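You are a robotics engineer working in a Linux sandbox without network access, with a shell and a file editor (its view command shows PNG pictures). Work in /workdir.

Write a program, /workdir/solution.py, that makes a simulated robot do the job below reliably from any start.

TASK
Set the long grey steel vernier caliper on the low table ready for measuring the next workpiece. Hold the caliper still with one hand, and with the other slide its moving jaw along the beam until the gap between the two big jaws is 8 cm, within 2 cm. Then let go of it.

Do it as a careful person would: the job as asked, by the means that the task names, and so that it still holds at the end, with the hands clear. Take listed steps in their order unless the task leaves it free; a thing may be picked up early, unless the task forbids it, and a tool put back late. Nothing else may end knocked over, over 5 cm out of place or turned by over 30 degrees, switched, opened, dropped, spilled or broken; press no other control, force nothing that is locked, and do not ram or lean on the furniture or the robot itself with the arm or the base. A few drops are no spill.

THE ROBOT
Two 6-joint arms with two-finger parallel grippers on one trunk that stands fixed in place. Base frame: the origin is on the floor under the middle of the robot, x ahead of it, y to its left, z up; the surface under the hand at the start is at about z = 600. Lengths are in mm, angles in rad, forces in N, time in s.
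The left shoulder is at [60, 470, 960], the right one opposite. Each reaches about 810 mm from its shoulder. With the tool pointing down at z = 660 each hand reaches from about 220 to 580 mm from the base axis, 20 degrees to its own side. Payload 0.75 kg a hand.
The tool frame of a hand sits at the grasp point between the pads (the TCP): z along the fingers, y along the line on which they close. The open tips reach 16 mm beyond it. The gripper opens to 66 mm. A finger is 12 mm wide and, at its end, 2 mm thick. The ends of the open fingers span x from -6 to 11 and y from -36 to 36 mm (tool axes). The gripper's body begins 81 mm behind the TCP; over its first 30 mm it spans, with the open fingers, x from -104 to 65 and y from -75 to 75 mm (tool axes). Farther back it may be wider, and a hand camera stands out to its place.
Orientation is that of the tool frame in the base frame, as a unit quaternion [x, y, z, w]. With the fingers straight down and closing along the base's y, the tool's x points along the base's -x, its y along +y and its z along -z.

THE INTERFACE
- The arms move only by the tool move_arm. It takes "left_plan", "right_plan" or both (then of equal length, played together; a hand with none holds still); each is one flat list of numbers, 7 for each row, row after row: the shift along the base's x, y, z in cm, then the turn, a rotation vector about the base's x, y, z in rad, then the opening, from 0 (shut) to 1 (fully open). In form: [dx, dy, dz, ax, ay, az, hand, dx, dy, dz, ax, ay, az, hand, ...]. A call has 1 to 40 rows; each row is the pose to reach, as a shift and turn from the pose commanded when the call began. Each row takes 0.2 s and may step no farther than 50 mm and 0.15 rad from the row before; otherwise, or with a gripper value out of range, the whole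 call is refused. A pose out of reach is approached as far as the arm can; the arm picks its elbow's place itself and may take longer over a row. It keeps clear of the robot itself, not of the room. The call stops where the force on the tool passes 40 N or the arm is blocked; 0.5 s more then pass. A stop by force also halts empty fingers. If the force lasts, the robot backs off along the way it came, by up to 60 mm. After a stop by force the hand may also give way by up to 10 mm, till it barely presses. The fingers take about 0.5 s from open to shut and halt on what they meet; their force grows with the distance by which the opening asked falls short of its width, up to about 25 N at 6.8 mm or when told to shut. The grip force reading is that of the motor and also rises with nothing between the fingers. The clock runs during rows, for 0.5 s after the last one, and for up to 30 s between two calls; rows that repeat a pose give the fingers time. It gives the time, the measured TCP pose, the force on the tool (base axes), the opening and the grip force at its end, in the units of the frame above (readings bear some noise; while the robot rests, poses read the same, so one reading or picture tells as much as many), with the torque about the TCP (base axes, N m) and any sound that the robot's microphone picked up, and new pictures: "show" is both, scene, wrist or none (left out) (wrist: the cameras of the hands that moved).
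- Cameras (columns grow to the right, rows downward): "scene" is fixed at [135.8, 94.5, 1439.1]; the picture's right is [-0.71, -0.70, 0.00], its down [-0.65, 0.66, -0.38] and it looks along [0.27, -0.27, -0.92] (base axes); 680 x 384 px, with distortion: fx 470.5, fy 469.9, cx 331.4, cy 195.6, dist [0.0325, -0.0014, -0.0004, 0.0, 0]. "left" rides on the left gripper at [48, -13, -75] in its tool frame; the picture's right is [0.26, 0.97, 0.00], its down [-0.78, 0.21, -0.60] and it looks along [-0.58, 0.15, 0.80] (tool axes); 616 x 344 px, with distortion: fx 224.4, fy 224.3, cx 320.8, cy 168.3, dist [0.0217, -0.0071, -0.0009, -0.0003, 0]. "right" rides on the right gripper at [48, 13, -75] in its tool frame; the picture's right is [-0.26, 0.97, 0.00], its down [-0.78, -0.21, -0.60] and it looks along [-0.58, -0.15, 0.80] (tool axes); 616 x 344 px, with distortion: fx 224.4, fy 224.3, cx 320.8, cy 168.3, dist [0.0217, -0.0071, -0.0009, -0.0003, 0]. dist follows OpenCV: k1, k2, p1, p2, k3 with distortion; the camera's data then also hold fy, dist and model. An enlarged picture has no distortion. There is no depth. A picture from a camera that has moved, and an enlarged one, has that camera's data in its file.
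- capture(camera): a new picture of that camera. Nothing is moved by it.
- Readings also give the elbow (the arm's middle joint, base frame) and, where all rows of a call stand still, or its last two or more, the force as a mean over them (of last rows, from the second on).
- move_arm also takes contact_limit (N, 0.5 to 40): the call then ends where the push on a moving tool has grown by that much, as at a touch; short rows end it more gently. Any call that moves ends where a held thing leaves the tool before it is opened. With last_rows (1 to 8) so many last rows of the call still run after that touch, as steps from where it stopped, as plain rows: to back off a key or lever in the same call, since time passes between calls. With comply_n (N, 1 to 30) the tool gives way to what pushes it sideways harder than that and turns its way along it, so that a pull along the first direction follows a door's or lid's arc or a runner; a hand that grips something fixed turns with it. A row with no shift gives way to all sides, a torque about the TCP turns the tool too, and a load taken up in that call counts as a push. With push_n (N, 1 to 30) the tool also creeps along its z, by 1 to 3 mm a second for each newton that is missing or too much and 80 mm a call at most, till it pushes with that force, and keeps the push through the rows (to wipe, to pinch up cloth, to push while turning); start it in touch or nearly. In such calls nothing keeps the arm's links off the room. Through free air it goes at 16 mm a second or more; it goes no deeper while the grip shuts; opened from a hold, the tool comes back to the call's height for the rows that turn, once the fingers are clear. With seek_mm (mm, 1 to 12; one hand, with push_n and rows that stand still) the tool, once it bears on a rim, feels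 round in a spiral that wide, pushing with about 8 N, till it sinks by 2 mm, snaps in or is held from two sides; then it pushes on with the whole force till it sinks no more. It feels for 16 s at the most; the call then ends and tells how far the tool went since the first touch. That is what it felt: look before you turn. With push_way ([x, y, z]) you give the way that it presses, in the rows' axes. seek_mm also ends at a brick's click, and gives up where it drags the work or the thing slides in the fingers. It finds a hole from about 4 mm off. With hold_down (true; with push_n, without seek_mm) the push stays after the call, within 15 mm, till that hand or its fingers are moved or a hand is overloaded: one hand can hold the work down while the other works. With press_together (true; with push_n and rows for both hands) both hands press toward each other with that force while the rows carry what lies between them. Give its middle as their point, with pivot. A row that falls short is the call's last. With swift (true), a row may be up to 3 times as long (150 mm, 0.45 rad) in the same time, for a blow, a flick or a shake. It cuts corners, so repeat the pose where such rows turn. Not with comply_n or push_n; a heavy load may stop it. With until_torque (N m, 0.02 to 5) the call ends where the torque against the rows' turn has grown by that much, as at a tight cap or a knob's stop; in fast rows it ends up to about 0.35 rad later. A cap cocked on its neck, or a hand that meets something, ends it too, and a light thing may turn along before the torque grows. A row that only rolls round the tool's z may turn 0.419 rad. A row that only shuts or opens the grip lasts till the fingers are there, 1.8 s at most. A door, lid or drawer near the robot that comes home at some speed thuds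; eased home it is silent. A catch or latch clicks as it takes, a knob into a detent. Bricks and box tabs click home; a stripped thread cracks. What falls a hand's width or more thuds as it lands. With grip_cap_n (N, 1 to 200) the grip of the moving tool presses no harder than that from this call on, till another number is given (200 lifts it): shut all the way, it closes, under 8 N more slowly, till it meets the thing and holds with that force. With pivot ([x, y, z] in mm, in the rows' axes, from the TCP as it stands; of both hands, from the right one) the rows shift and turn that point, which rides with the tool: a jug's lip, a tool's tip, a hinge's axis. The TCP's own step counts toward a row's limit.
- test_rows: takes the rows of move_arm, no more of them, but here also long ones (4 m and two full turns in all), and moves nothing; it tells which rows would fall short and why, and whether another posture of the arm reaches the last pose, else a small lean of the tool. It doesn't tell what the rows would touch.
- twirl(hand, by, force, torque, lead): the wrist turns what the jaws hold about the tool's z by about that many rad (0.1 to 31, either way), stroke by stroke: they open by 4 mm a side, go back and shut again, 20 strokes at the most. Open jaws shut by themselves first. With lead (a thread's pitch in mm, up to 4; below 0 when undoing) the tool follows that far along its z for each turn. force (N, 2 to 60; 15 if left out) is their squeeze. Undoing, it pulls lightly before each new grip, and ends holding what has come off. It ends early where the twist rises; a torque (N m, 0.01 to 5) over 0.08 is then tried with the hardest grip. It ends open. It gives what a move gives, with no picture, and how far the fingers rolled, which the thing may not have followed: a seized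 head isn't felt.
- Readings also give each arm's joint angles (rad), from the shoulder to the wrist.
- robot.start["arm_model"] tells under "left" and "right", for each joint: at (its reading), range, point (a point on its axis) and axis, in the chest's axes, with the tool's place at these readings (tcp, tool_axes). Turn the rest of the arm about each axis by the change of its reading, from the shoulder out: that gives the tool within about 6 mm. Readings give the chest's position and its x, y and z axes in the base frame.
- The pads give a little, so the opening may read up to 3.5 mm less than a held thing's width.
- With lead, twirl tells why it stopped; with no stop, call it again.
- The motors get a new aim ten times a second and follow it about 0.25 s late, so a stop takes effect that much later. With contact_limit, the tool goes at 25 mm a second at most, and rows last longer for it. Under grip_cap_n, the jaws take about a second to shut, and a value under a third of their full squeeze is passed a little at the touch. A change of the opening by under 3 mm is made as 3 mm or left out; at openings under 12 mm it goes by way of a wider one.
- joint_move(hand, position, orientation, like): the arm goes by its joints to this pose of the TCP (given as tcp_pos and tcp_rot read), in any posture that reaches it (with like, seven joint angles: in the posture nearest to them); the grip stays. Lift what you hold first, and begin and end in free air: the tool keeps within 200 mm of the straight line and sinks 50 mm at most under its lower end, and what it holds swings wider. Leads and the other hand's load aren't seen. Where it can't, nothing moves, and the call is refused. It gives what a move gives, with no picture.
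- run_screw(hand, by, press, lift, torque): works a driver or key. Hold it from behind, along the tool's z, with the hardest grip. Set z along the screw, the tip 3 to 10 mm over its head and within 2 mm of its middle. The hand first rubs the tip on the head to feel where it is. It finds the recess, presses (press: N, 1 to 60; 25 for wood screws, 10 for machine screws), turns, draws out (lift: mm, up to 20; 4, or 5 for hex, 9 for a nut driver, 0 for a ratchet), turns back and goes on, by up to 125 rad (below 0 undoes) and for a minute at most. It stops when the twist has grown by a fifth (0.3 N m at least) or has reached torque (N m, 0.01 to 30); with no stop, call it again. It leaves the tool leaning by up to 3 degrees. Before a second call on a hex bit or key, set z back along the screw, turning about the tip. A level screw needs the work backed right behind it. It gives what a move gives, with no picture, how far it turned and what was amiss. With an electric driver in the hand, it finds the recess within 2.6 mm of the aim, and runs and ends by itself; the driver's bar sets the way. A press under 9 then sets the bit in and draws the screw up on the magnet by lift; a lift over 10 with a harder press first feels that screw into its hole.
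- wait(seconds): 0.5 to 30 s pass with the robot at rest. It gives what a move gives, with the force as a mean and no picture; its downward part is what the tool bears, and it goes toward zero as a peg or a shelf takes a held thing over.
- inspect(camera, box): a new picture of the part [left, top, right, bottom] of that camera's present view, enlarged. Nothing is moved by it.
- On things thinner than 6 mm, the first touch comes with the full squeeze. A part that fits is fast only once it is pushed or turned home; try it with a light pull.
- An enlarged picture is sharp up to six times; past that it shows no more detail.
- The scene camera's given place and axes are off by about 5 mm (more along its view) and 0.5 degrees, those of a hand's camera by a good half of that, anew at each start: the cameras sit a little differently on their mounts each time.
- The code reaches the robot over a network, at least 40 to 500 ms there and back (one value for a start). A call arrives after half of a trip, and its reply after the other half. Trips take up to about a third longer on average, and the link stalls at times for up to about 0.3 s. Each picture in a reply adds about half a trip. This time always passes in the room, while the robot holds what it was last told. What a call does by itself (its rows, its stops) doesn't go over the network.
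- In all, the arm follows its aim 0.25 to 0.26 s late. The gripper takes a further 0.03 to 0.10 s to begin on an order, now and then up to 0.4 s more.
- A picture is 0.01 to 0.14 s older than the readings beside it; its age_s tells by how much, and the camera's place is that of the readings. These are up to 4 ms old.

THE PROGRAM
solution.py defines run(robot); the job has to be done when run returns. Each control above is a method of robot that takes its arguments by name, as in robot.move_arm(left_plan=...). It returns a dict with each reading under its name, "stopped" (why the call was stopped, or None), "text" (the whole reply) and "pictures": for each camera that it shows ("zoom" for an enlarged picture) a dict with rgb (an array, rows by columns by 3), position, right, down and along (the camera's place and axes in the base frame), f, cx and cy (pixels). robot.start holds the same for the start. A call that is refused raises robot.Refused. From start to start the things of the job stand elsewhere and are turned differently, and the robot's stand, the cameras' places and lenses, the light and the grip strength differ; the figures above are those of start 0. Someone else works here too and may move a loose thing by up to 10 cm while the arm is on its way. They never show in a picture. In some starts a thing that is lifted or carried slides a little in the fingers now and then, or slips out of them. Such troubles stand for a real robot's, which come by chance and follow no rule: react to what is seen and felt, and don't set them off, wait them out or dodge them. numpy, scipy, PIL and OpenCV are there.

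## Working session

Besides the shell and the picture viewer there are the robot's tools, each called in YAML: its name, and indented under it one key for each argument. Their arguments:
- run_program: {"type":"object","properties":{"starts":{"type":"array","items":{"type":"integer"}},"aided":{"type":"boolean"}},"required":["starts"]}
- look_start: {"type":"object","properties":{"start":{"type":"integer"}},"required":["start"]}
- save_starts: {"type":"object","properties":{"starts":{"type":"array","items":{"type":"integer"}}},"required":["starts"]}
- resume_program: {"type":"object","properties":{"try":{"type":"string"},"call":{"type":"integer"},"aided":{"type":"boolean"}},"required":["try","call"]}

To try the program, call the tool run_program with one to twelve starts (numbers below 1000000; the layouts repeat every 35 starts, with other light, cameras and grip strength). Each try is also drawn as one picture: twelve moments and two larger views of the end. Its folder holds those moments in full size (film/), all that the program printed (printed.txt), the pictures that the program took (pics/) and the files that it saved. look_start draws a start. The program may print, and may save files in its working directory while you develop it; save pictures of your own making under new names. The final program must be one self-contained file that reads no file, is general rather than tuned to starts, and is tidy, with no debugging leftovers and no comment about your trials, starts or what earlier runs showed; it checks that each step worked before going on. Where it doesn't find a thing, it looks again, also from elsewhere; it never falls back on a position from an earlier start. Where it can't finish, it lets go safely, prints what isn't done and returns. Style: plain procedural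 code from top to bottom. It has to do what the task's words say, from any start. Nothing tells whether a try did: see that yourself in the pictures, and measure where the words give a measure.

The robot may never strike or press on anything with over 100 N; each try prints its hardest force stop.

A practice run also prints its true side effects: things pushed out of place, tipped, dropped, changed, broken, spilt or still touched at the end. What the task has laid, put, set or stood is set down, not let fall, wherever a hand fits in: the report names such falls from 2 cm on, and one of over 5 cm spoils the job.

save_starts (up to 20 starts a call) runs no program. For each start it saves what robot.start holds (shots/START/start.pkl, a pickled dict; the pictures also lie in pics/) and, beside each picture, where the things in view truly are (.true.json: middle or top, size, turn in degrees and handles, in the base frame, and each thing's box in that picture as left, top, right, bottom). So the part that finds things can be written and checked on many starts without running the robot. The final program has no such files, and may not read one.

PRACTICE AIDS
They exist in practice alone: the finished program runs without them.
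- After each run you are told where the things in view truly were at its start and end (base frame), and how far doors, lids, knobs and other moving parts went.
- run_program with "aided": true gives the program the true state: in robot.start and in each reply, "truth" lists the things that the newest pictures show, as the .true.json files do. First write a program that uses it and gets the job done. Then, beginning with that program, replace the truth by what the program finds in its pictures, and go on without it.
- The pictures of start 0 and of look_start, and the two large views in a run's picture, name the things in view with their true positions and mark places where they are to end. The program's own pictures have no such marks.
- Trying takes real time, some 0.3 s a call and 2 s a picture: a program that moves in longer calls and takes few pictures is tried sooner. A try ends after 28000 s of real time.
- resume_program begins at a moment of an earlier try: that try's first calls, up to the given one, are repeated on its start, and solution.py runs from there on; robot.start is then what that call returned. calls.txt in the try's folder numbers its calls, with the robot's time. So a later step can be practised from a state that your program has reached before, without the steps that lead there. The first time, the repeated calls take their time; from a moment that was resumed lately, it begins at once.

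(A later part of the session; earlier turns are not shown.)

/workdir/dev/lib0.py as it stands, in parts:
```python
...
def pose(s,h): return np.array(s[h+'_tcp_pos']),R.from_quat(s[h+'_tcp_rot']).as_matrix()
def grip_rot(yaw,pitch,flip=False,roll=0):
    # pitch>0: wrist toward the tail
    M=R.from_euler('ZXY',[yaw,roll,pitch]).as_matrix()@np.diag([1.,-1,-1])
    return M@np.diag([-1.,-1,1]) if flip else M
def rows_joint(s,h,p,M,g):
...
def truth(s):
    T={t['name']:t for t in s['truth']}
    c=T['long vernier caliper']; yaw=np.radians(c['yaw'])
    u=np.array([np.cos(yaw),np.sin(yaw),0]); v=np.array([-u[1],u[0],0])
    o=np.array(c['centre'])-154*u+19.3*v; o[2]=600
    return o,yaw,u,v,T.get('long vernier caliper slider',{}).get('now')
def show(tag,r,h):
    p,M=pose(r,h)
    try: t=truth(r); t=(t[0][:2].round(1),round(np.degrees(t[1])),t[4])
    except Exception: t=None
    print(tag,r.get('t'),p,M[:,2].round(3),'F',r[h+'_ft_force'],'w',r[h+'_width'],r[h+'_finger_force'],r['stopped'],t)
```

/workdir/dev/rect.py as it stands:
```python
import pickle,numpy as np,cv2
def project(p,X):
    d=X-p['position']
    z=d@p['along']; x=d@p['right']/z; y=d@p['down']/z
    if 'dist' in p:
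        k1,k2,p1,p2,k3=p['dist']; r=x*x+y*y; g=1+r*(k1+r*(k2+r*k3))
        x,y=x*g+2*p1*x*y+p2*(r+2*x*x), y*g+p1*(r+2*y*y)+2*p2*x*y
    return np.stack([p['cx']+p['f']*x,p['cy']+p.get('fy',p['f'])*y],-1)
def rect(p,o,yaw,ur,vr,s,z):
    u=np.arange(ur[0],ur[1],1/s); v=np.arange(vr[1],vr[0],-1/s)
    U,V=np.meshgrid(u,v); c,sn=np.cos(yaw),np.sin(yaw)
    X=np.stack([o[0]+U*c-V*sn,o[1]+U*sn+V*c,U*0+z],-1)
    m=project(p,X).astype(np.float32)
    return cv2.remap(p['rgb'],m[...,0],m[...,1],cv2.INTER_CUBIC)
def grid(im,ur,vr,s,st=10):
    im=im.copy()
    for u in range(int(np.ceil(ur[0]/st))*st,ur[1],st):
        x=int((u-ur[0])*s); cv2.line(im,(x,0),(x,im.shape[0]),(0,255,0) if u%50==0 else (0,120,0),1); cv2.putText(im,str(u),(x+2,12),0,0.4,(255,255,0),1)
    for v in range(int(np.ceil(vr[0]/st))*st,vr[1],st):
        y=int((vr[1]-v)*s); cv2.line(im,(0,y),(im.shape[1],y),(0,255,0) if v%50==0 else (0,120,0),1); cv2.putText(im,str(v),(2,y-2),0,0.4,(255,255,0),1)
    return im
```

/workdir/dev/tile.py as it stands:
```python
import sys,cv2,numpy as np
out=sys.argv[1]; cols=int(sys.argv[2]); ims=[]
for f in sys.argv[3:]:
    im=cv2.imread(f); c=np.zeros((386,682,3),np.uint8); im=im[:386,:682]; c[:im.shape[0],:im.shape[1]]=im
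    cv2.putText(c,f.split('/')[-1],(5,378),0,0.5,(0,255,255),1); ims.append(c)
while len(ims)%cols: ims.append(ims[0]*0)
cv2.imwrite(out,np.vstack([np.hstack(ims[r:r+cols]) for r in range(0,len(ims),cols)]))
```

View /workdir/dev/a.png

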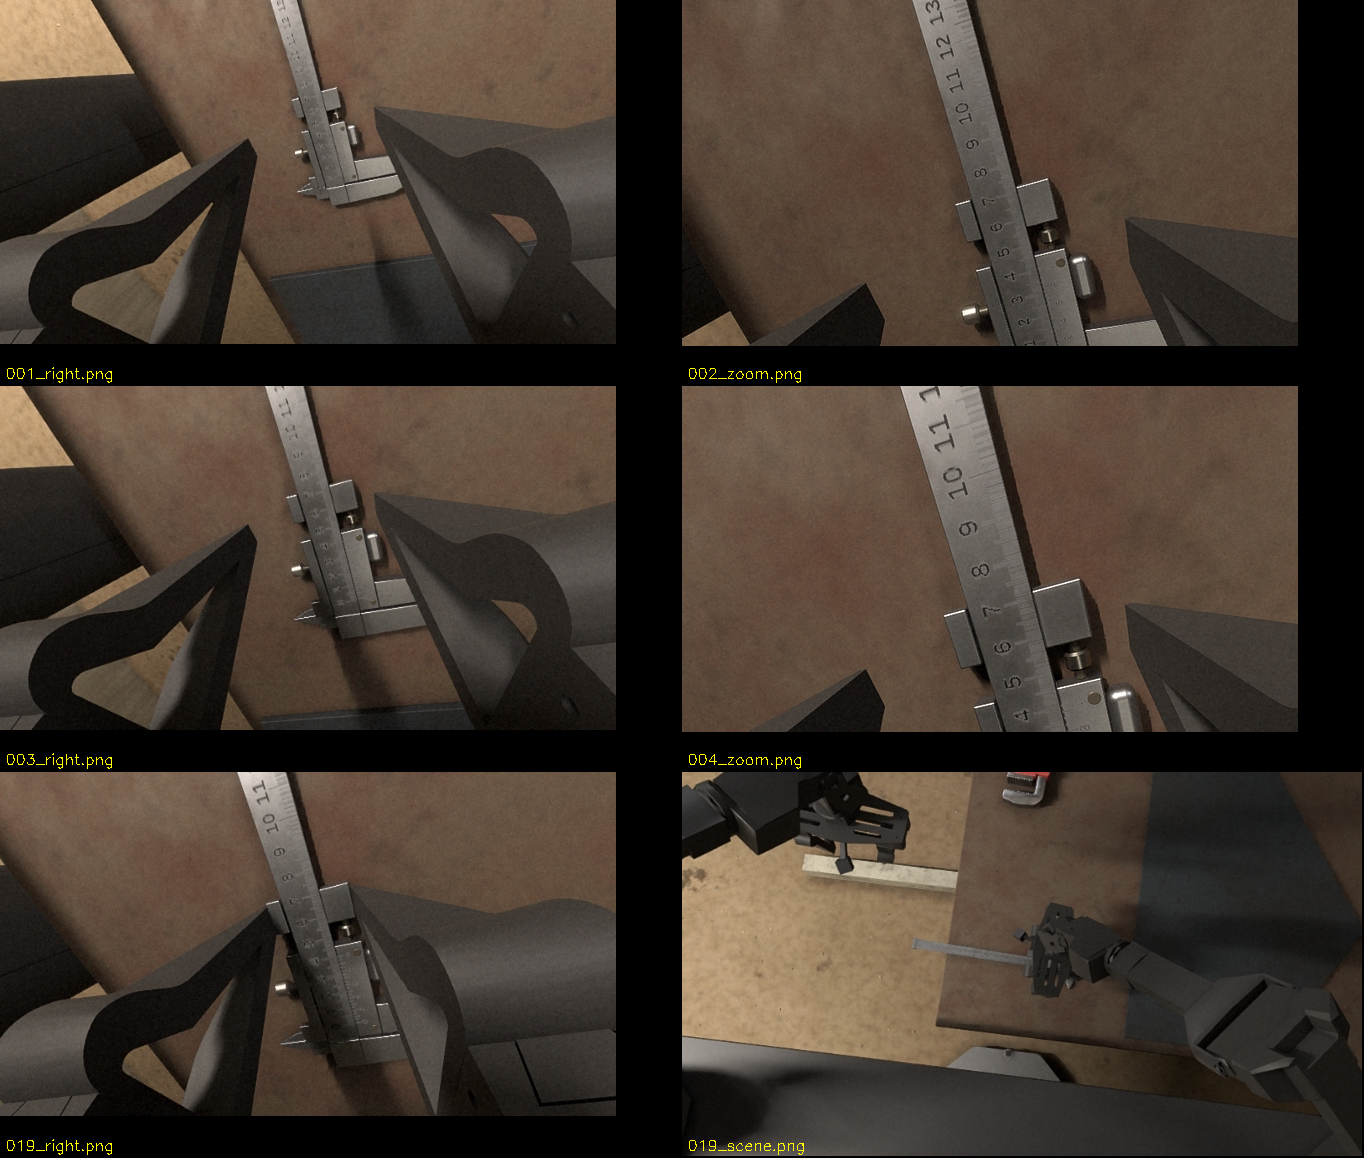

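```bash
cd /workdir/runs/004_start5/; python3 -c "
import pickle
L=pickle.load(open('log.pkl','rb'))
for r in L[6:8]:
    print('\n'.join(l for l in r['text'].split('\n') if not l.startswith('left') and not l.startswith('chest')));print([k for k in r])
"; cd pics;  python3 /workdir/dev/tile.py /workdir/dev/a.png 2 020_right.png 021_right.png 022_right.png 023_right.png
```

```text
t: 29.0
right_tcp_pos: [376.0, 9.8, 623.4]
right_tcp_rot: [0.719, 0.683, 0.093, -0.089]
right_ft_force: [-13.1, -18.1, 8.6]
right_mean force: [-13.14, -18.61, 8.11]
right_ft_torque: [0.36, -0.23, -0.1]
right_width: 35.6
right_finger_force: 23.8
right_joint angles: [0.939, 1.211, 0.0, 1.059, 0.234, 0.667, 2.391]
right_elbow: [237.9, -225.9, 1010.1]
right joints allow a turn about the tool's z of: [0.698, -5.411]
stops so far: 1, the hardest at 40 N
['stopped', 'text', 't', 'left_tcp_pos', 'left_tcp_rot', 'left_ft_force', 'left_mean force', 'left_ft_torque', 'left_width', 'left_finger_force', 'left_joint angles', 'left_elbow', 'right_tcp_pos', 'right_tcp_rot', 'right_ft_force', 'right_mean force', 'right_ft_torque', 'right_width', 'right_finger_force', 'right_joint angles', 'right_elbow', "right joints allow a turn about the tool's z of", 'chest position', 'chest axes', 'stops so far', 'truth', 'pictures']
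t: 30.0
right_tcp_pos: [374.6, 14.9, 624.4]
right_tcp_rot: [0.692, 0.71, 0.09, -0.096]
right_ft_force: [-7.3, -8.4, 6.2]
right_ft_torque: [-0.19, 0.0, 0.04]
right_width: 35.6
right_finger_force: 23.8
right_joint angles: [0.939, 1.227, 0.0, 1.021, 0.257, 0.703, 2.304]
right_elbow: [238.9, -226.3, 1004.9]
right hand out of reach, approached as far as the arm can: row 2 (row 2: joint 2 at its end (1 is at the shoulder); short by 5.0 mm and 0.052 rad)
right joints allow a turn about the tool's z of: [0.698, -5.236]
stops so far: 1, the hardest at 40 N
['stopped', 'text', 't', 'left_tcp_pos', 'left_tcp_rot', 'left_ft_force', 'left_ft_torque', 'left_width', 'left_finger_force', 'left_joint angles', 'left_elbow', 'right_tcp_pos', 'right_tcp_rot', 'right_ft_force', 'right_ft_torque', 'right_width', 'right_finger_force', 'right_joint angles', 'right_elbow', 'right hand out of reach, approached as far as the arm can', "right joints allow a turn about the tool's z of", 'chest position', 'chest axes', 'stops so far', 'truth', 'pictures']
```

View /workdir/dev/a.png

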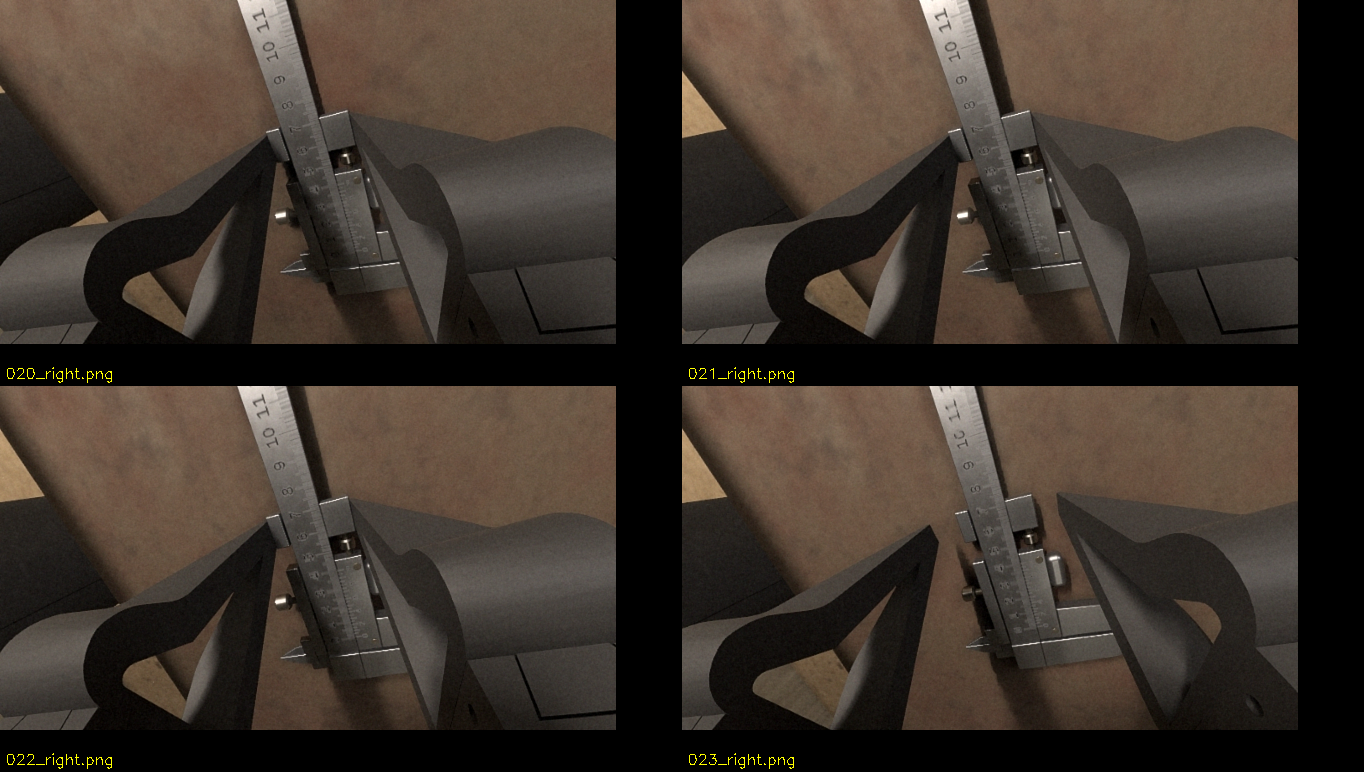

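```bash
cd /workdir/dev; cat > r4.py <<'E'
from rect import *
from lib0 import *
L=pickle.load(open('../runs/004_start5/log.pkl','rb'))
ims=[]
s=pickle.load(open('../shots/7/start.pkl','rb'))
for r,h in [(L[0],'right'),(L[4],'right'),(s,'left'),(s,'right')]:
    p=r['pictures'][h]; pos,M=pose(r,h); w=r[h+'_width']/2
    im=np.clip(p['rgb']*1.8,0,255).astype(np.uint8).copy()
    for sg in (-1,1):
        pts=np.array([[x,sg*(w+y),z] for x,y,z in [(-6,0,16),(6,0,16),(6,3,16),(-6,3,16),(-25,0,-55),(22,0,-55),(22,45,-50),(-25,45,-55),(22,22,-25)]])
        P=project(p,pos+pts@M.T)
        cv2.polylines(im,[cv2.convexHull(P.astype(np.int32))],True,(0,255,0),1)
        for q in P: cv2.circle(im,tuple(int(a) for a in q),2,(255,0,0),-1)
    ims.append(im)
cv2.imwrite('a.png',np.vstack([np.hstack(ims[:2]),np.hstack(ims[2:4])])[:,:,::-1])
E
python3 r4.py
```

```text
(no output)
```

View /workdir/dev/a.png

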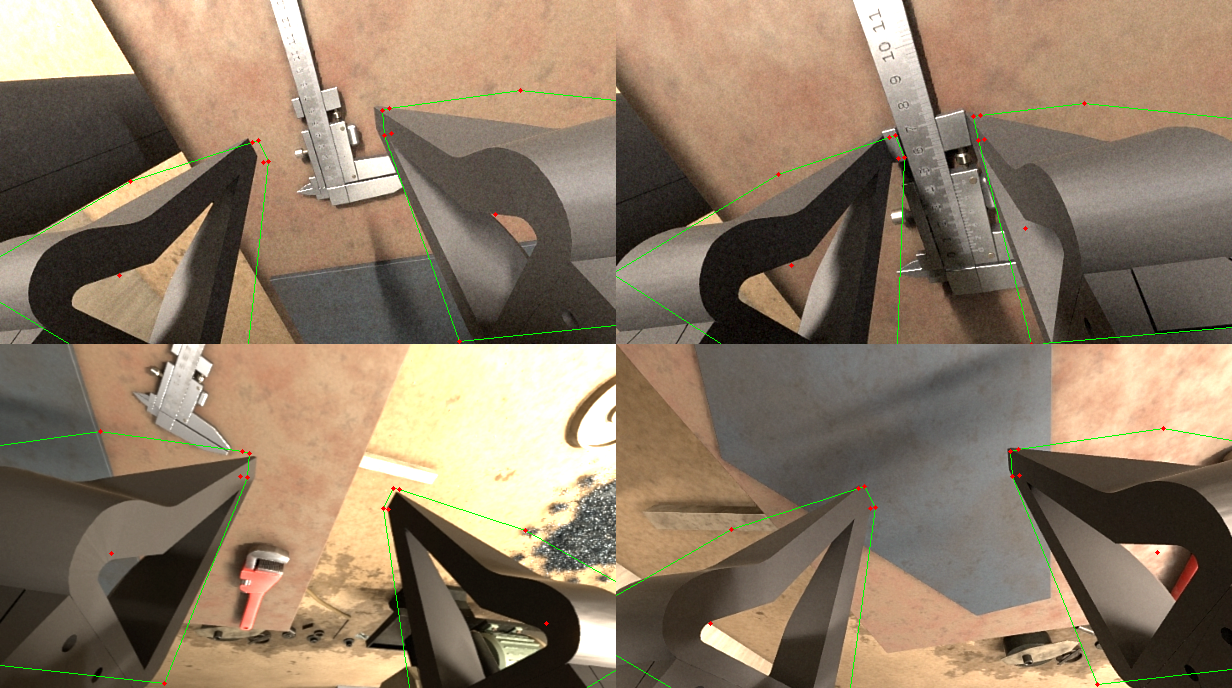

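```bash
cd /workdir/dev; cat > vis.py <<'E'
import numpy as np, cv2
from scipy.spatial.transform import Rotation as R
from scipy.ndimage import map_coordinates, gaussian_filter1d
TABLE_Z=600.0
UP=np.array([0,0,1.])
def rect(u0,u1,v0,v1): return [(u0,v0),(u1,v0),(u1,v1),(u0,v1)]
# outline, bottom, top, rides on slider (given at gap 0)
PARTS=[
 (rect(0,308,-8.6,8.6),2,6.5,0),
 ([(0,-8.6),(2.3,-49.5),(14,-75.3),(19,-75.3),(19,-8.6)],1,6,0),
 (rect(7.5,19,8.6,21),1,5,0),
 ([(19,21),(26.5,21),(25.3,27.5),(20.5,36),(19,36)],1,4,0),
 (rect(19,73,-21.5,14.7),0,6,1),
 ([(19,-21.5),(19,-75.3),(24,-75.3),(35.8,-49.5),(38,-21.5)],1,6,1),
 (rect(19,31,14.7,20.7),1,6,1),
 ([(11.7,15.5),(19,15.5),(19,37),(18,37),(13.2,27.5)],4,6,1),
 (rect(84.3,99,-21.3,14.7),0,6,1),
 (rect(52,68,-29,-21.5),2,6,1),
]
def outline(gap,step=3.0):
    polys=[np.array(p,np.float32)+np.float32([gap*m,0]) for p,_,_,m in PARTS]
    rows=[]
    for poly,(_,lo,hi,m) in zip(polys,PARTS):
        for a,b in zip(poly,np.roll(poly,-1,0)):
            L=np.linalg.norm(b-a); n=np.array([b[1]-a[1],a[0]-b[0]])/L
            k=int((L-2)//step)+1
            for s in (np.arange(k)-(k-1)/2)*step+L/2:
                p=a+(b-a)*s/L
                if L>4 and all(cv2.pointPolygonTest(q,tuple(map(float,p+d*n)),False)<0 for q in polys for d in (1,4.5)):
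                    rows.append([*p,*n,lo,hi,m])
    return np.array(rows)
def project(pic,X):
    d=X-pic['position']
    z=np.maximum(d@pic['along'],1.0); x=d@pic['right']/z; y=d@pic['down']/z
    if 'dist' in pic:
        k1,k2,p1,p2,k3=pic['dist']; r=np.minimum(x*x+y*y,4); g=1+r*(k1+r*(k2+r*k3))
        x,y=x*g+2*p1*x*y+p2*(r+2*x*x), y*g+p1*(r+2*y*y)+2*p2*x*y
    return np.stack([pic['cx']+pic['f']*x,pic['cy']+pic.get('fy',pic['f'])*y],-1)
def warmth(pic):
    rgb=cv2.GaussianBlur(pic['rgb'].astype(np.float32),(0,0),0.7)
    return np.log((rgb[...,0]+6)/(rgb[...,2]+6))
FINGER=np.array([(-8,-2,18),(8,-2,18),(8,5,18),(-8,5,18),(-20,-1,-55),(22,0,-55),(22,45,-50),(-25,45,-55),(22,22,-25)],float)
def clear_mask(pic,hand=None):
    m=np.ones(pic['rgb'].shape[:2],np.float32); m[[0,1,-2,-1]]=0; m[:,[0,1,-2,-1]]=0
    if hand is not None:
        pos,M,w=hand
        for sg in (-1,1):
            P=project(pic,pos+((FINGER+[0,w/2,0])*[1,sg,1])@M.T)
            cv2.fillConvexPoly(m,cv2.convexHull(P.astype(np.int32)),0)
    return m
def search(pic,mask,centre,half,yaws,gap,z,res=2.0):
    """Best places of the outline on the plane at height z."""
    pts=outline(0 if gap is None else gap)
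    if gap is None: pts=pts[pts[:,6]==0]
    reach=int(170/res); n=int(half/res)+reach
    g=np.arange(-n,n+1)*res
    X=np.stack([*np.meshgrid(centre[0]+g,centre[1]+g),np.full((2*n+1,)*2,z+4)],-1)
    m=project(pic,X).astype(np.float32)
    f=cv2.GaussianBlur(cv2.remap(warmth(pic),m,None,cv2.INTER_LINEAR,borderMode=cv2.BORDER_REPLICATE),(0,0),1.0)
    ok=cv2.remap(mask,m,None,cv2.INTER_NEAREST)
    gy,gx=np.gradient(f)
    k=ok/np.sqrt(gx*gx+gy*gy+0.04**2)
    gx,gy=[cv2.GaussianBlur(a*k,(0,0),1.0) for a in (gx,gy)]
    size=2*(n-reach)+1; found=[]
    for yaw in yaws:
        T=R.from_rotvec([0,0,yaw]).as_matrix()[:2,:2]
        P=np.rint((pts[:,:2]-[154,0])@T.T/res).astype(int)+reach; N=pts[:,2:4]@T.T
        score=np.zeros((size,size),np.float32)
        for (i,j),(a,b) in zip(P,N.astype(np.float32)):
            score+=a*gx[j:j+size,i:i+size]+b*gy[j:j+size,i:i+size]
        j,i=np.unravel_index(score.argmax(),score.shape)
        mid=np.array([centre[0]+g[i+reach],centre[1]+g[j+reach]])
        found.append((score.max()/len(pts),np.r_[mid-154*T[:,0],z],yaw))
    return sorted(found,key=lambda a:-a[0])
def edges(pic,f,mask,o,M,pts,span):
    """Offsets in mm of the grey-to-brown step from each outline point."""
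    N=pts[:,2:4]@M[:,:2].T
    P=o+pts[:,:2]@M[:,:2].T
    side=((pic['position']-P)*N).sum(1)>0
    P=P+np.where(side,pts[:,4],pts[:,5])[:,None]*M[:,2]
    s=np.arange(-span-2,span+2.01,0.25)
    px=project(pic,P[:,None]+s[None,:,None]*N[:,None])
    at=[px[...,1],px[...,0]]
    prof=map_coordinates(f,at,order=1,mode='nearest')
    free=map_coordinates(mask,at,order=0)>0
    seen=free[:,np.abs(s)<=2].all(1)
    d=gaussian_filter1d(prof,2.0,axis=1,order=1,mode='nearest')*free
    lo=gaussian_filter1d(prof,2.0,axis=1,mode='nearest')
    i=8+(d*np.exp(-0.5*(s/(1.2*span))**2))[:,8:-8].argmax(1)
    k=np.arange(len(pts))
    step=lo[k,i+7]-lo[k,i-7]
    return P,N,s[i],step,seen
def refine(pic,mask,o,M,gap,sigma,spans=(9,6,4,3,2,2)):
    f=warmth(pic)
    total=np.zeros(7)
    for span in spans:
        pts=outline(gap,2.0)
        P,N,off,step,seen=edges(pic,f,mask,o,M,pts,span)
        if seen.sum()<20: return None
        ray=P+off[:,None]*N-pic['position']
        normal=np.cross(np.cross(M[:,2],N),ray)
        normal/=np.linalg.norm(normal,axis=1)[:,None]
        r=(normal*(pic['position']-P)).sum(1)
        c=P[seen].mean(0)
        J=np.c_[normal,np.cross(P-c,normal),normal@M[:,0]*pts[:,6]]
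        w0=seen*np.clip(step/0.2,0,1)**2
        x=np.zeros(7)
        for _ in range(6):
            w=w0/(1+((r-J@x)/(span/4))**2)**2
            x=np.linalg.solve(J.T@(J*w[:,None])+np.diag(sigma**-2.),J.T@(w*r)-total/sigma**2)
        T=R.from_rotvec(x[3:6]).as_matrix()
        o,M,gap=c+T@(o-c)+x[:3],T@M,max(gap+x[6],0); total+=x
    good=seen&(step>0.1)&(np.abs(off)<1.5)
    return dict(o=o,M=M,gap=gap,match=good.sum()/seen.sum(),seen=seen.mean(),rms=np.sqrt((off[good]**2).mean()),dbg=(P,N,off,good,seen))
def draw(pic,fit,k=2):
    im=cv2.resize(np.clip(pic['rgb']*1.5,0,255).astype(np.uint8),None,fx=k,fy=k,interpolation=cv2.INTER_CUBIC)
    P,N,off,good,seen=fit['dbg']
    for q,g,s in zip(project(pic,P),good,seen):
        cv2.circle(im,tuple(int(round((a+.5)*k-.5)) for a in q),1,(0,255,0) if g else (255,0,0) if s else (0,0,255),-1)
    return im[:,:,::-1]
E
cat > t1.py <<'E'
from vis import *
import pickle,json,time
from lib0 import truth
for i in range(20):
    s=pickle.load(open(f'../shots/{i}/start.pkl','rb')); p=s['pictures']['scene']
    o,yaw,u,v,g=truth({'truth':json.load(open(f'../shots/{i}/pics/000_scene.true.json'))['things']})
    t=time.time(); m=clear_mask(p)
    F=search(p,m,(380,0),330,np.radians(np.arange(0,360,2)),None,600,res=3)
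    b=F[0]; other=[a for a in F if abs((a[2]-b[2]+np.pi)%(2*np.pi)-np.pi)>.2][0]
    fit=refine(p,m,b[1],R.from_rotvec([0,0,b[2]]).as_matrix(),2,np.array([30,30,5,1e-3,1e-3,.2,2]))
    print(i,round(b[0],2),round(other[0],2),round(np.degrees(other[2]-b[2])),(fit['o']-o).round(1),np.degrees((np.arctan2(fit['M'][1,0],fit['M'][0,0])-yaw+np.pi)%(2*np.pi)-np.pi).round(1),{k:round(float(fit[k]),2) for k in ('gap','match','seen','rms')},round(time.time()-t,1))
L=pickle.load(open('../runs/004_start5/log.pkl','rb'))
from lib0 import pose
ims=[]
for a,b,cam in [(0,0,'right'),(0,1,'zoom'),(2,2,'right'),(2,3,'zoom'),(4,4,'right'),(9,9,'right')]:
    r=L[a]; p=L[b]['pictures'][cam]; o,yaw,u,v,g=truth(r)
    m=clear_mask(p,(*pose(r,'right'),r['right_width']))
    F=search(p,m,o+154*u,40,yaw+np.radians(np.arange(-10,10.1,1)),2,600)
    b=F[0]
    fit=refine(p,m,b[1],R.from_rotvec([0,0,b[2]]).as_matrix(),2,np.array([30,30,10,.07,.07,.2,2]))
    print(round(b[0],2),(fit['o']+93*fit['M'][:,0]-o-93*u).round(1),np.degrees(R.from_matrix(fit['M']).as_euler('ZXY')-[yaw,0,0]).round(1),{k:round(float(fit[k]),2) for k in ('gap','match','seen','rms')})
    ims.append(draw(p,fit)[:600,350:1000])
cv2.imwrite('a.png',np.vstack([np.hstack(ims[:3]),np.hstack(ims[3:])]))
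E
python3 t1.py
```

```text
0 0.44 0.43 20 [-5.030e+01 -1.568e+02  1.000e-01] -21.3 {'gap': 1.99, 'match': 0.34, 'seen': 1.0, 'rms': 0.26} 1.6
1 0.78 0.59 180 [15.3  1.6  6.1] 0.1 {'gap': 4.67, 'match': 0.72, 'seen': 1.0, 'rms': 0.49} 1.6
2 0.67 0.53 178 [-1.5 -2.6  7.2] -1.2 {'gap': 2.81, 'match': 0.87, 'seen': 1.0, 'rms': 0.56} 1.7
3 0.7 0.55 180 [-3.9 10.2 -1.2] 0.7 {'gap': 3.42, 'match': 0.83, 'seen': 1.0, 'rms': 0.41} 1.8
4 0.76 0.56 180 [-4.6 -6.1  4.2] -0.7 {'gap': 4.85, 'match': 0.71, 'seen': 1.0, 'rms': 0.51} 1.7
5 0.81 0.59 180 [9.8 0.5 5. ] 0.2 {'gap': 4.06, 'match': 0.92, 'seen': 1.0, 'rms': 0.37} 1.6
6 0.66 0.54 178 [ 3.1 -3.8  8. ] -1.0 {'gap': 3.88, 'match': 0.83, 'seen': 1.0, 'rms': 0.4} 1.6
7 0.6 0.49 180 [-7.1 -1.7  5.3] -0.0 {'gap': 2.14, 'match': 0.79, 'seen': 1.0, 'rms': 0.5} 1.6
8 0.76 0.58 -180 [12.9 -3.9  5.1] 0.0 {'gap': 2.62, 'match': 0.91, 'seen': 1.0, 'rms': 0.61} 1.6
9 0.79 0.57 180 [-3.5  6.1 -4.8] -0.3 {'gap': 2.56, 'match': 0.95, 'seen': 1.0, 'rms': 0.41} 1.6
10 0.66 0.55 178 [ 0.9 -3.   5.2] 0.6 {'gap': 2.93, 'match': 0.8, 'seen': 1.0, 'rms': 0.59} 1.6
11 0.65 0.51 178 [11.5 -4.   3.7] -0.4 {'gap': 2.93, 'match': 0.79, 'seen': 1.0, 'rms': 0.61} 1.6
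12 0.81 0.59 180 [-1.9  3.   6.6] -0.2 {'gap': 2.14, 'match': 0.96, 'seen': 1.0, 'rms': 0.37} 1.6
13 0.77 0.55 180 [ 9.4 -4.3  2.6] 0.4 {'gap': 4.94, 'match': 0.7, 'seen': 1.0, 'rms': 0.54} 1.6
14 0.79 0.58 180 [ 4.5 -4.3  5.5] 0.2 {'gap': 3.96, 'match': 0.93, 'seen': 1.0, 'rms': 0.37} 1.6
15 0.79 0.59 180 [-1.   6.3  1.1] -0.1 {'gap': 3.12, 'match': 0.87, 'seen': 1.0, 'rms': 0.42} 1.6
16 0.79 0.62 180 [ 7.9 -9.1 -4.9] 0.1 {'gap': 3.91, 'match': 0.91, 'seen': 1.0, 'rms': 0.45} 1.6
17 0.75 0.59 180 [-1.6 -1.2  2.7] 0.1 {'gap': 3.55, 'match': 0.78, 'seen': 1.0, 'rms': 0.62} 1.6
18 0.79 0.59 180 [-0.5 -4.4  9.1] -0.3 {'gap': 2.78, 'match': 0.95, 'seen': 1.0, 'rms': 0.33} 1.5
19 0.8 0.6 180 [-8.7  0.4 -2.7] 0.9 {'gap': 3.26, 'match': 0.97, 'seen': 1.0, 'rms': 0.43} 1.6
0.41 [-3.   4.1  1.6] [ 0.5 -2.5 -1.4] {'gap': 2.74, 'match': 0.95, 'seen': 0.56, 'rms': 0.35}
0.3 [-3.3  4.6 -0.6] [0.9 0.9 0.8] {'gap': 2.0, 'match': 0.99, 'seen': 0.39, 'rms': 0.32}
0.35 [-4.3  1.9  0.4] [ 0.8 -2.3 -0.6] {'gap': 3.31, 'match': 0.9, 'seen': 0.51, 'rms': 0.38}
0.2 [-4.4  3.  -0. ] [0.9 0.9 0.7] {'gap': 2.0, 'match': 0.92, 'seen': 0.27, 'rms': 0.28}
0.23 [-5.8  0.7 -1.5] [ 0.5 -2.2  0.4] {'gap': 3.54, 'match': 0.79, 'seen': 0.35, 'rms': 0.46}
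0.38 [-3.   4.1  1.9] [ 0.7 -2.3 -1.6] {'gap': 3.0, 'match': 0.95, 'seen': 0.54, 'rms': 0.35}
```

View /workdir/dev/a.png

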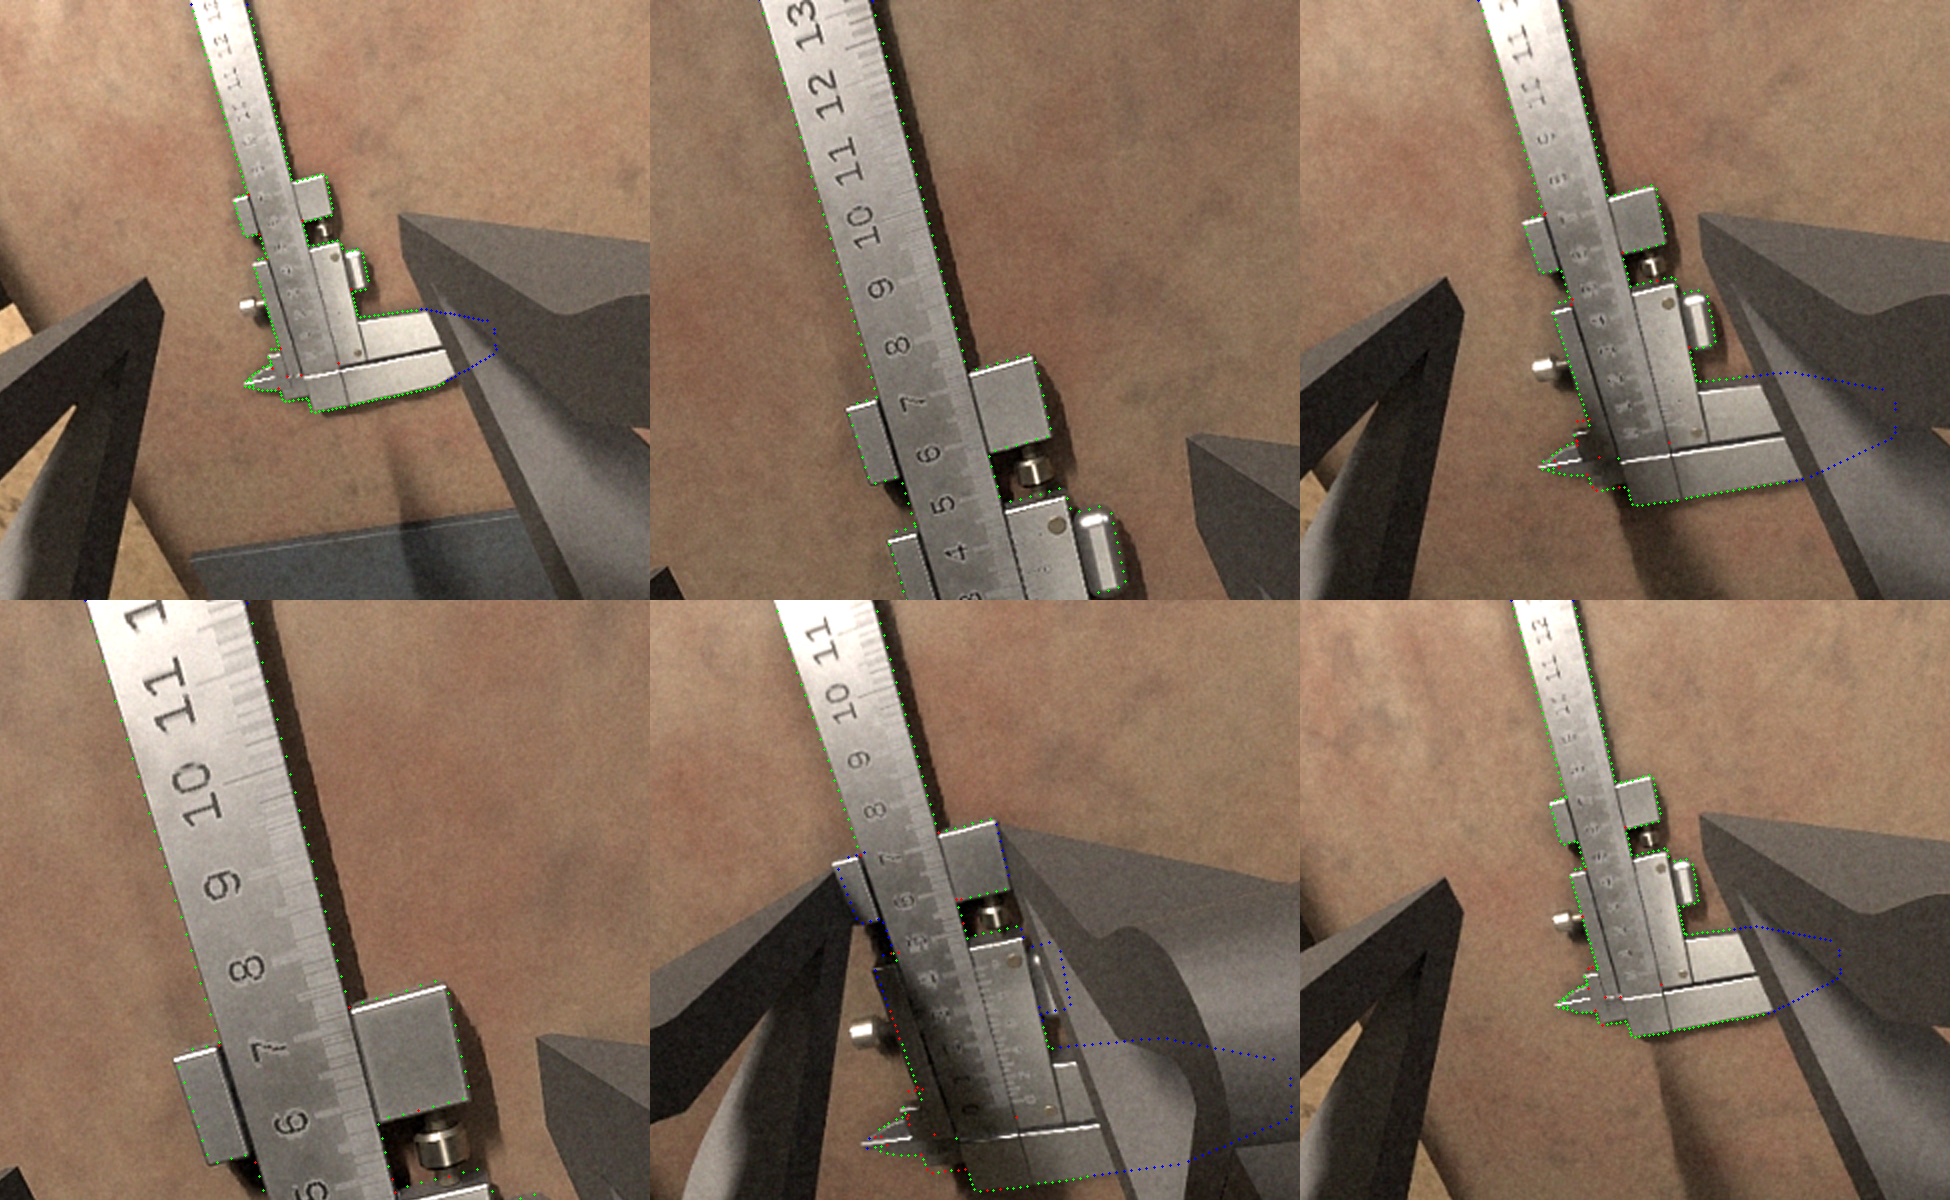

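```bash
cd /workdir/dev; cat > e2.py <<'E'
def proj(p, X):
    d = np.array(X) - p['position']
    return np.array([p['cx'] + p['f'] * (d @ p['right']) / (d @ p['along']), p['cy'] + p['f'] * (d @ p['down']) / (d @ p['along'])])
def run(robot):
    s=robot.start
    o,yaw,u,v,gap=truth(s)
    log=[]
    for h,p,az,pts in [('right',[315,-140,640],215,[(20,10),(80,10)]),('right',[420,-190,645],300,[(20,-40),(80,-25)]),('left',[330,110,640],120,[(100,0),(200,0)])]:
        M=grip_rot(np.radians(az),np.radians(28))
        r=robot.move_arm(**{h+'_plan':rows_joint(s,h,np.array(p)+70*UP,M,1)}); s=r
        r=robot.move_arm(**{h+'_plan':rows_joint(s,h,np.array(p),M,1)},show='wrist'); s=r; show('v',r,h); log.append(r)
        for a,b in pts:
            q=proj(r['pictures'][h],o+a*u+b*v); print(q)
            q=np.clip(q,[80,45],[530,295])
            log.append(robot.inspect(camera=h,box=[int(q[0]-80),int(q[1]-45),int(q[0]+80),int(q[1]+45)]))
        s=robot.move_arm(**{h+'_plan':rows_joint(s,h,np.array(p)+[0,-100 if h=='right' else 100,120],M,1)})
    pickle.dump(log,open('log.pkl','wb'))
E
cat lib0.py e2.py > ../solution.py
```

```text
(no output)
```

run_program:
  starts: [5]
  aided: true

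```text
start 5: the program ran to its end; ended at 46 s after 15 calls; force stops 0; side effects: none; picture: runs/005_start5/film.png
truly, at the start (base frame, mm): long vernier caliper middle [392.0, 26.0, 604.0], turned 88.0 degrees; long vernier caliper slider middle [387.0, -79.0, 603.0], slid to 2.0 (shut 0.0, open 200.0); dark steel plate middle [595.0, -413.0, 603.0], turned 90.0 degrees; long vernier caliper lock screw middle [348.0, -70.0, 605.0], turned to 0.0 degrees (shut 0.0, open 90.0)
truly, at the end (base frame, mm): long vernier caliper middle [325.0, -26.0, 604.0], turned 111.0 degrees; long vernier caliper slider middle [360.0, -123.0, 603.0], slid to 3.8 (shut 0.0, open 200.0); dark steel plate middle [595.0, -413.0, 603.0], turned 90.0 degrees; long vernier caliper lock screw middle [321.0, -130.0, 605.0], turned to 0.0 degrees (shut 0.0, open 90.0)
truly, parts that move: long vernier caliper slider slides from 0 (shut) to 200 (open) mm: 2 at the start, 2 to 3.8 on the way, 3.8 at the end; long vernier caliper lock screw turns from 0 (shut) to 90 (open) degrees: 0 at the start, 0 to 0 on the way, 0 at the end
v 11.5 [ 313.2 -140.3  650. ] [ 0.389  0.28  -0.878] F [-2.8, -6.3, 10.9] w 65.9 0.0 None (array([ 362.2, -176.7]), 111, 3.8)
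[330.68378808 130.5437277 ]
[394.74982243 140.99004369]
v 25.1 [ 419.5 -190.7  644.6] [-0.248  0.405 -0.88 ] F [-9.6, -6.1, 8.7] w 65.9 0.2 None (array([ 362.2, -176.7]), 111, 3.8)
[297.24437196 160.49880689]
[297.48947407 188.50162088]
v 40.7 [325.5 113.6 637.2] [ 0.23  -0.396 -0.889] F [-2.6, 7.2, 9.7] w 65.9 0.1 None (array([ 362.2, -176.7]), 111, 3.8)
[262.51503886 184.43773175]
[336.93791858 157.68591259]
```

```bash
cd /workdir/runs/005_start5/pics; python3 /workdir/dev/tile.py /workdir/dev/a.png 2 *_zoom.png
```

```text
(no output)
```

View /workdir/dev/a.png

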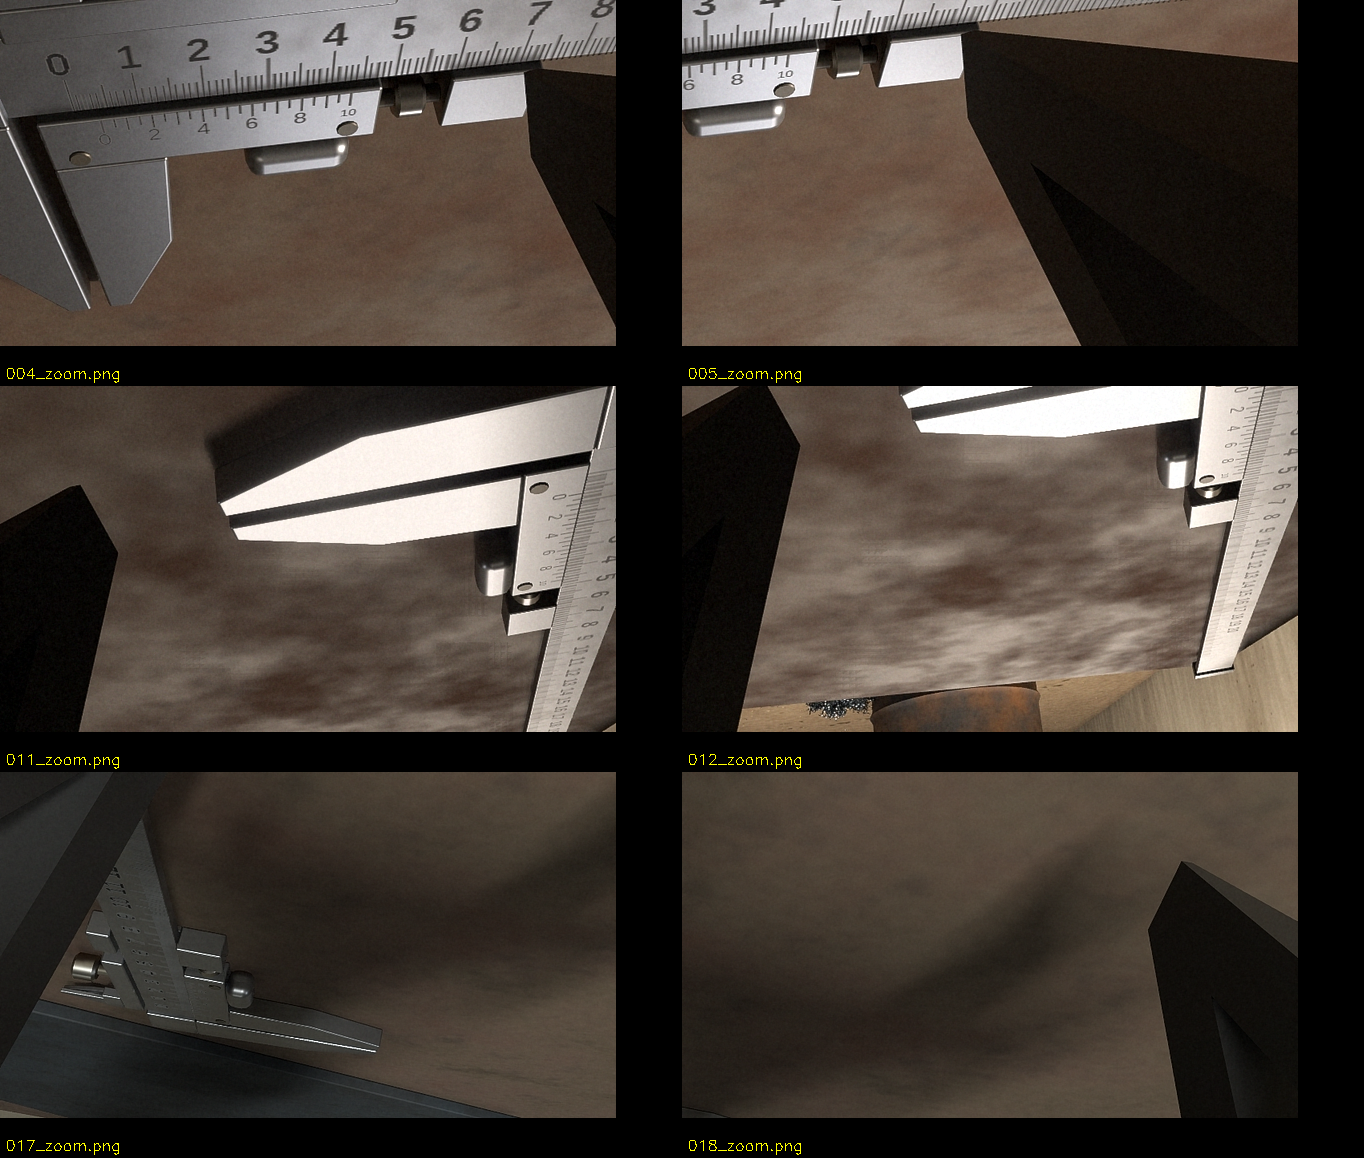

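View /workdir/runs/005_start5/film.png

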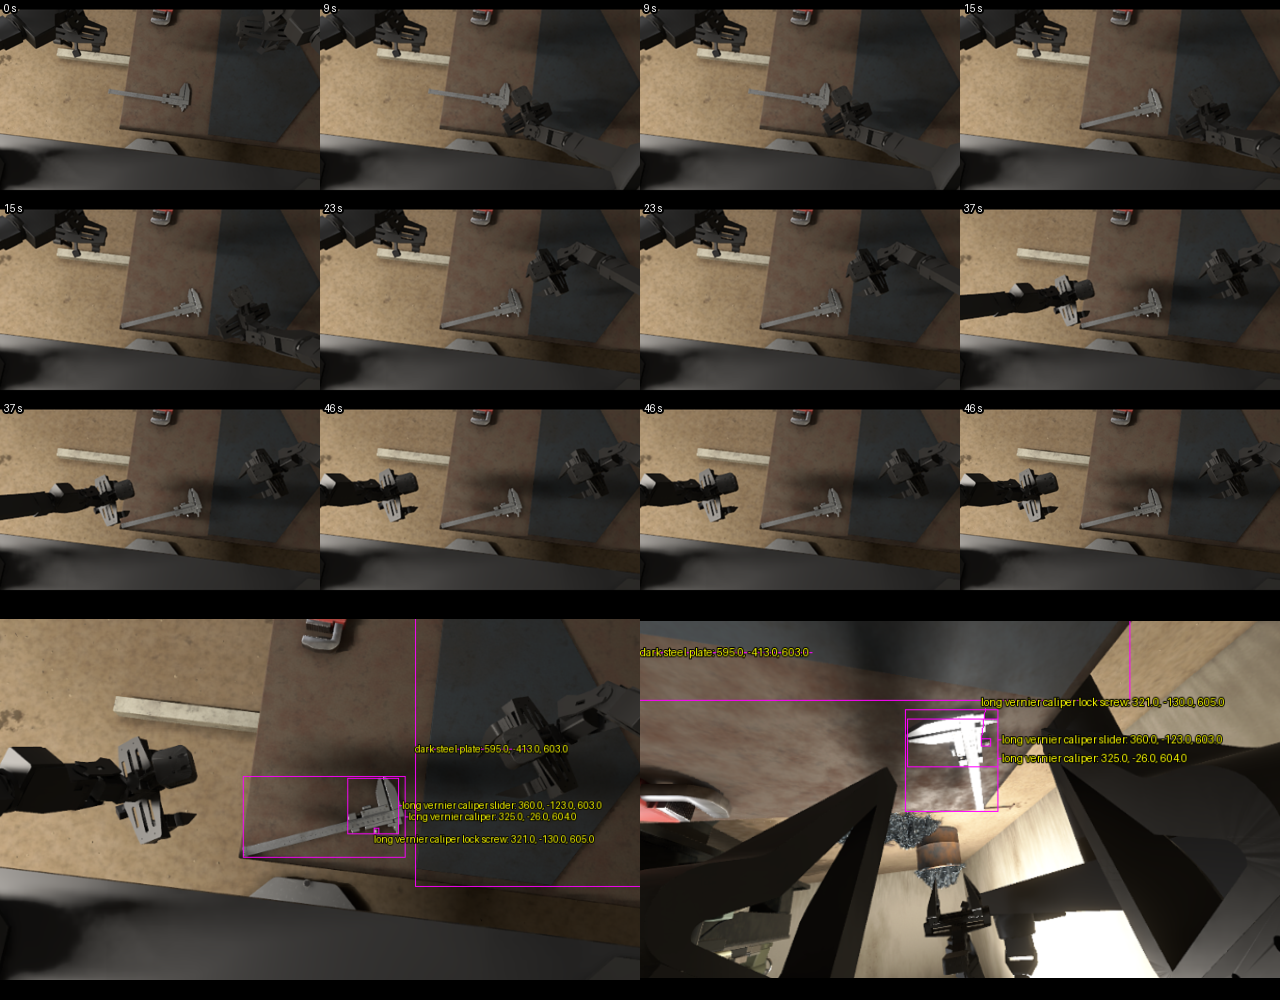

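```bash
cd /workdir/runs/005_start5/; cat calls.txt; ls film pics
```

```text
1 8.6 s move_arm
2 11.5 s move_arm
3 11.6 s inspect
4 11.7 s inspect
5 14.5 s move_arm
6 23.1 s move_arm
7 25.1 s move_arm
8 25.1 s inspect
9 25.2 s inspect
10 28.0 s move_arm
11 36.6 s move_arm
12 40.7 s move_arm
13 40.8 s inspect
14 40.9 s inspect
15 45.7 s move_arm
film:
00_0s.png
01_9s.png
02_9s.png
03_15s.png
04_15s.png
05_23s.png
06_23s.png
07_37s.png
08_37s.png
09_46s.png
10_46s.png
11_46s.png

pics:
000_left.json
000_left.png
000_right.json
000_right.png
000_scene.json
000_scene.png
003_right.json
003_right.png
004_zoom.json
004_zoom.png
005_zoom.json
005_zoom.png
010_right.json
010_right.png
011_zoom.json
011_zoom.png
012_zoom.json
012_zoom.png
016_left.json
016_left.png
017_zoom.json
017_zoom.png
018_zoom.json
018_zoom.png
```

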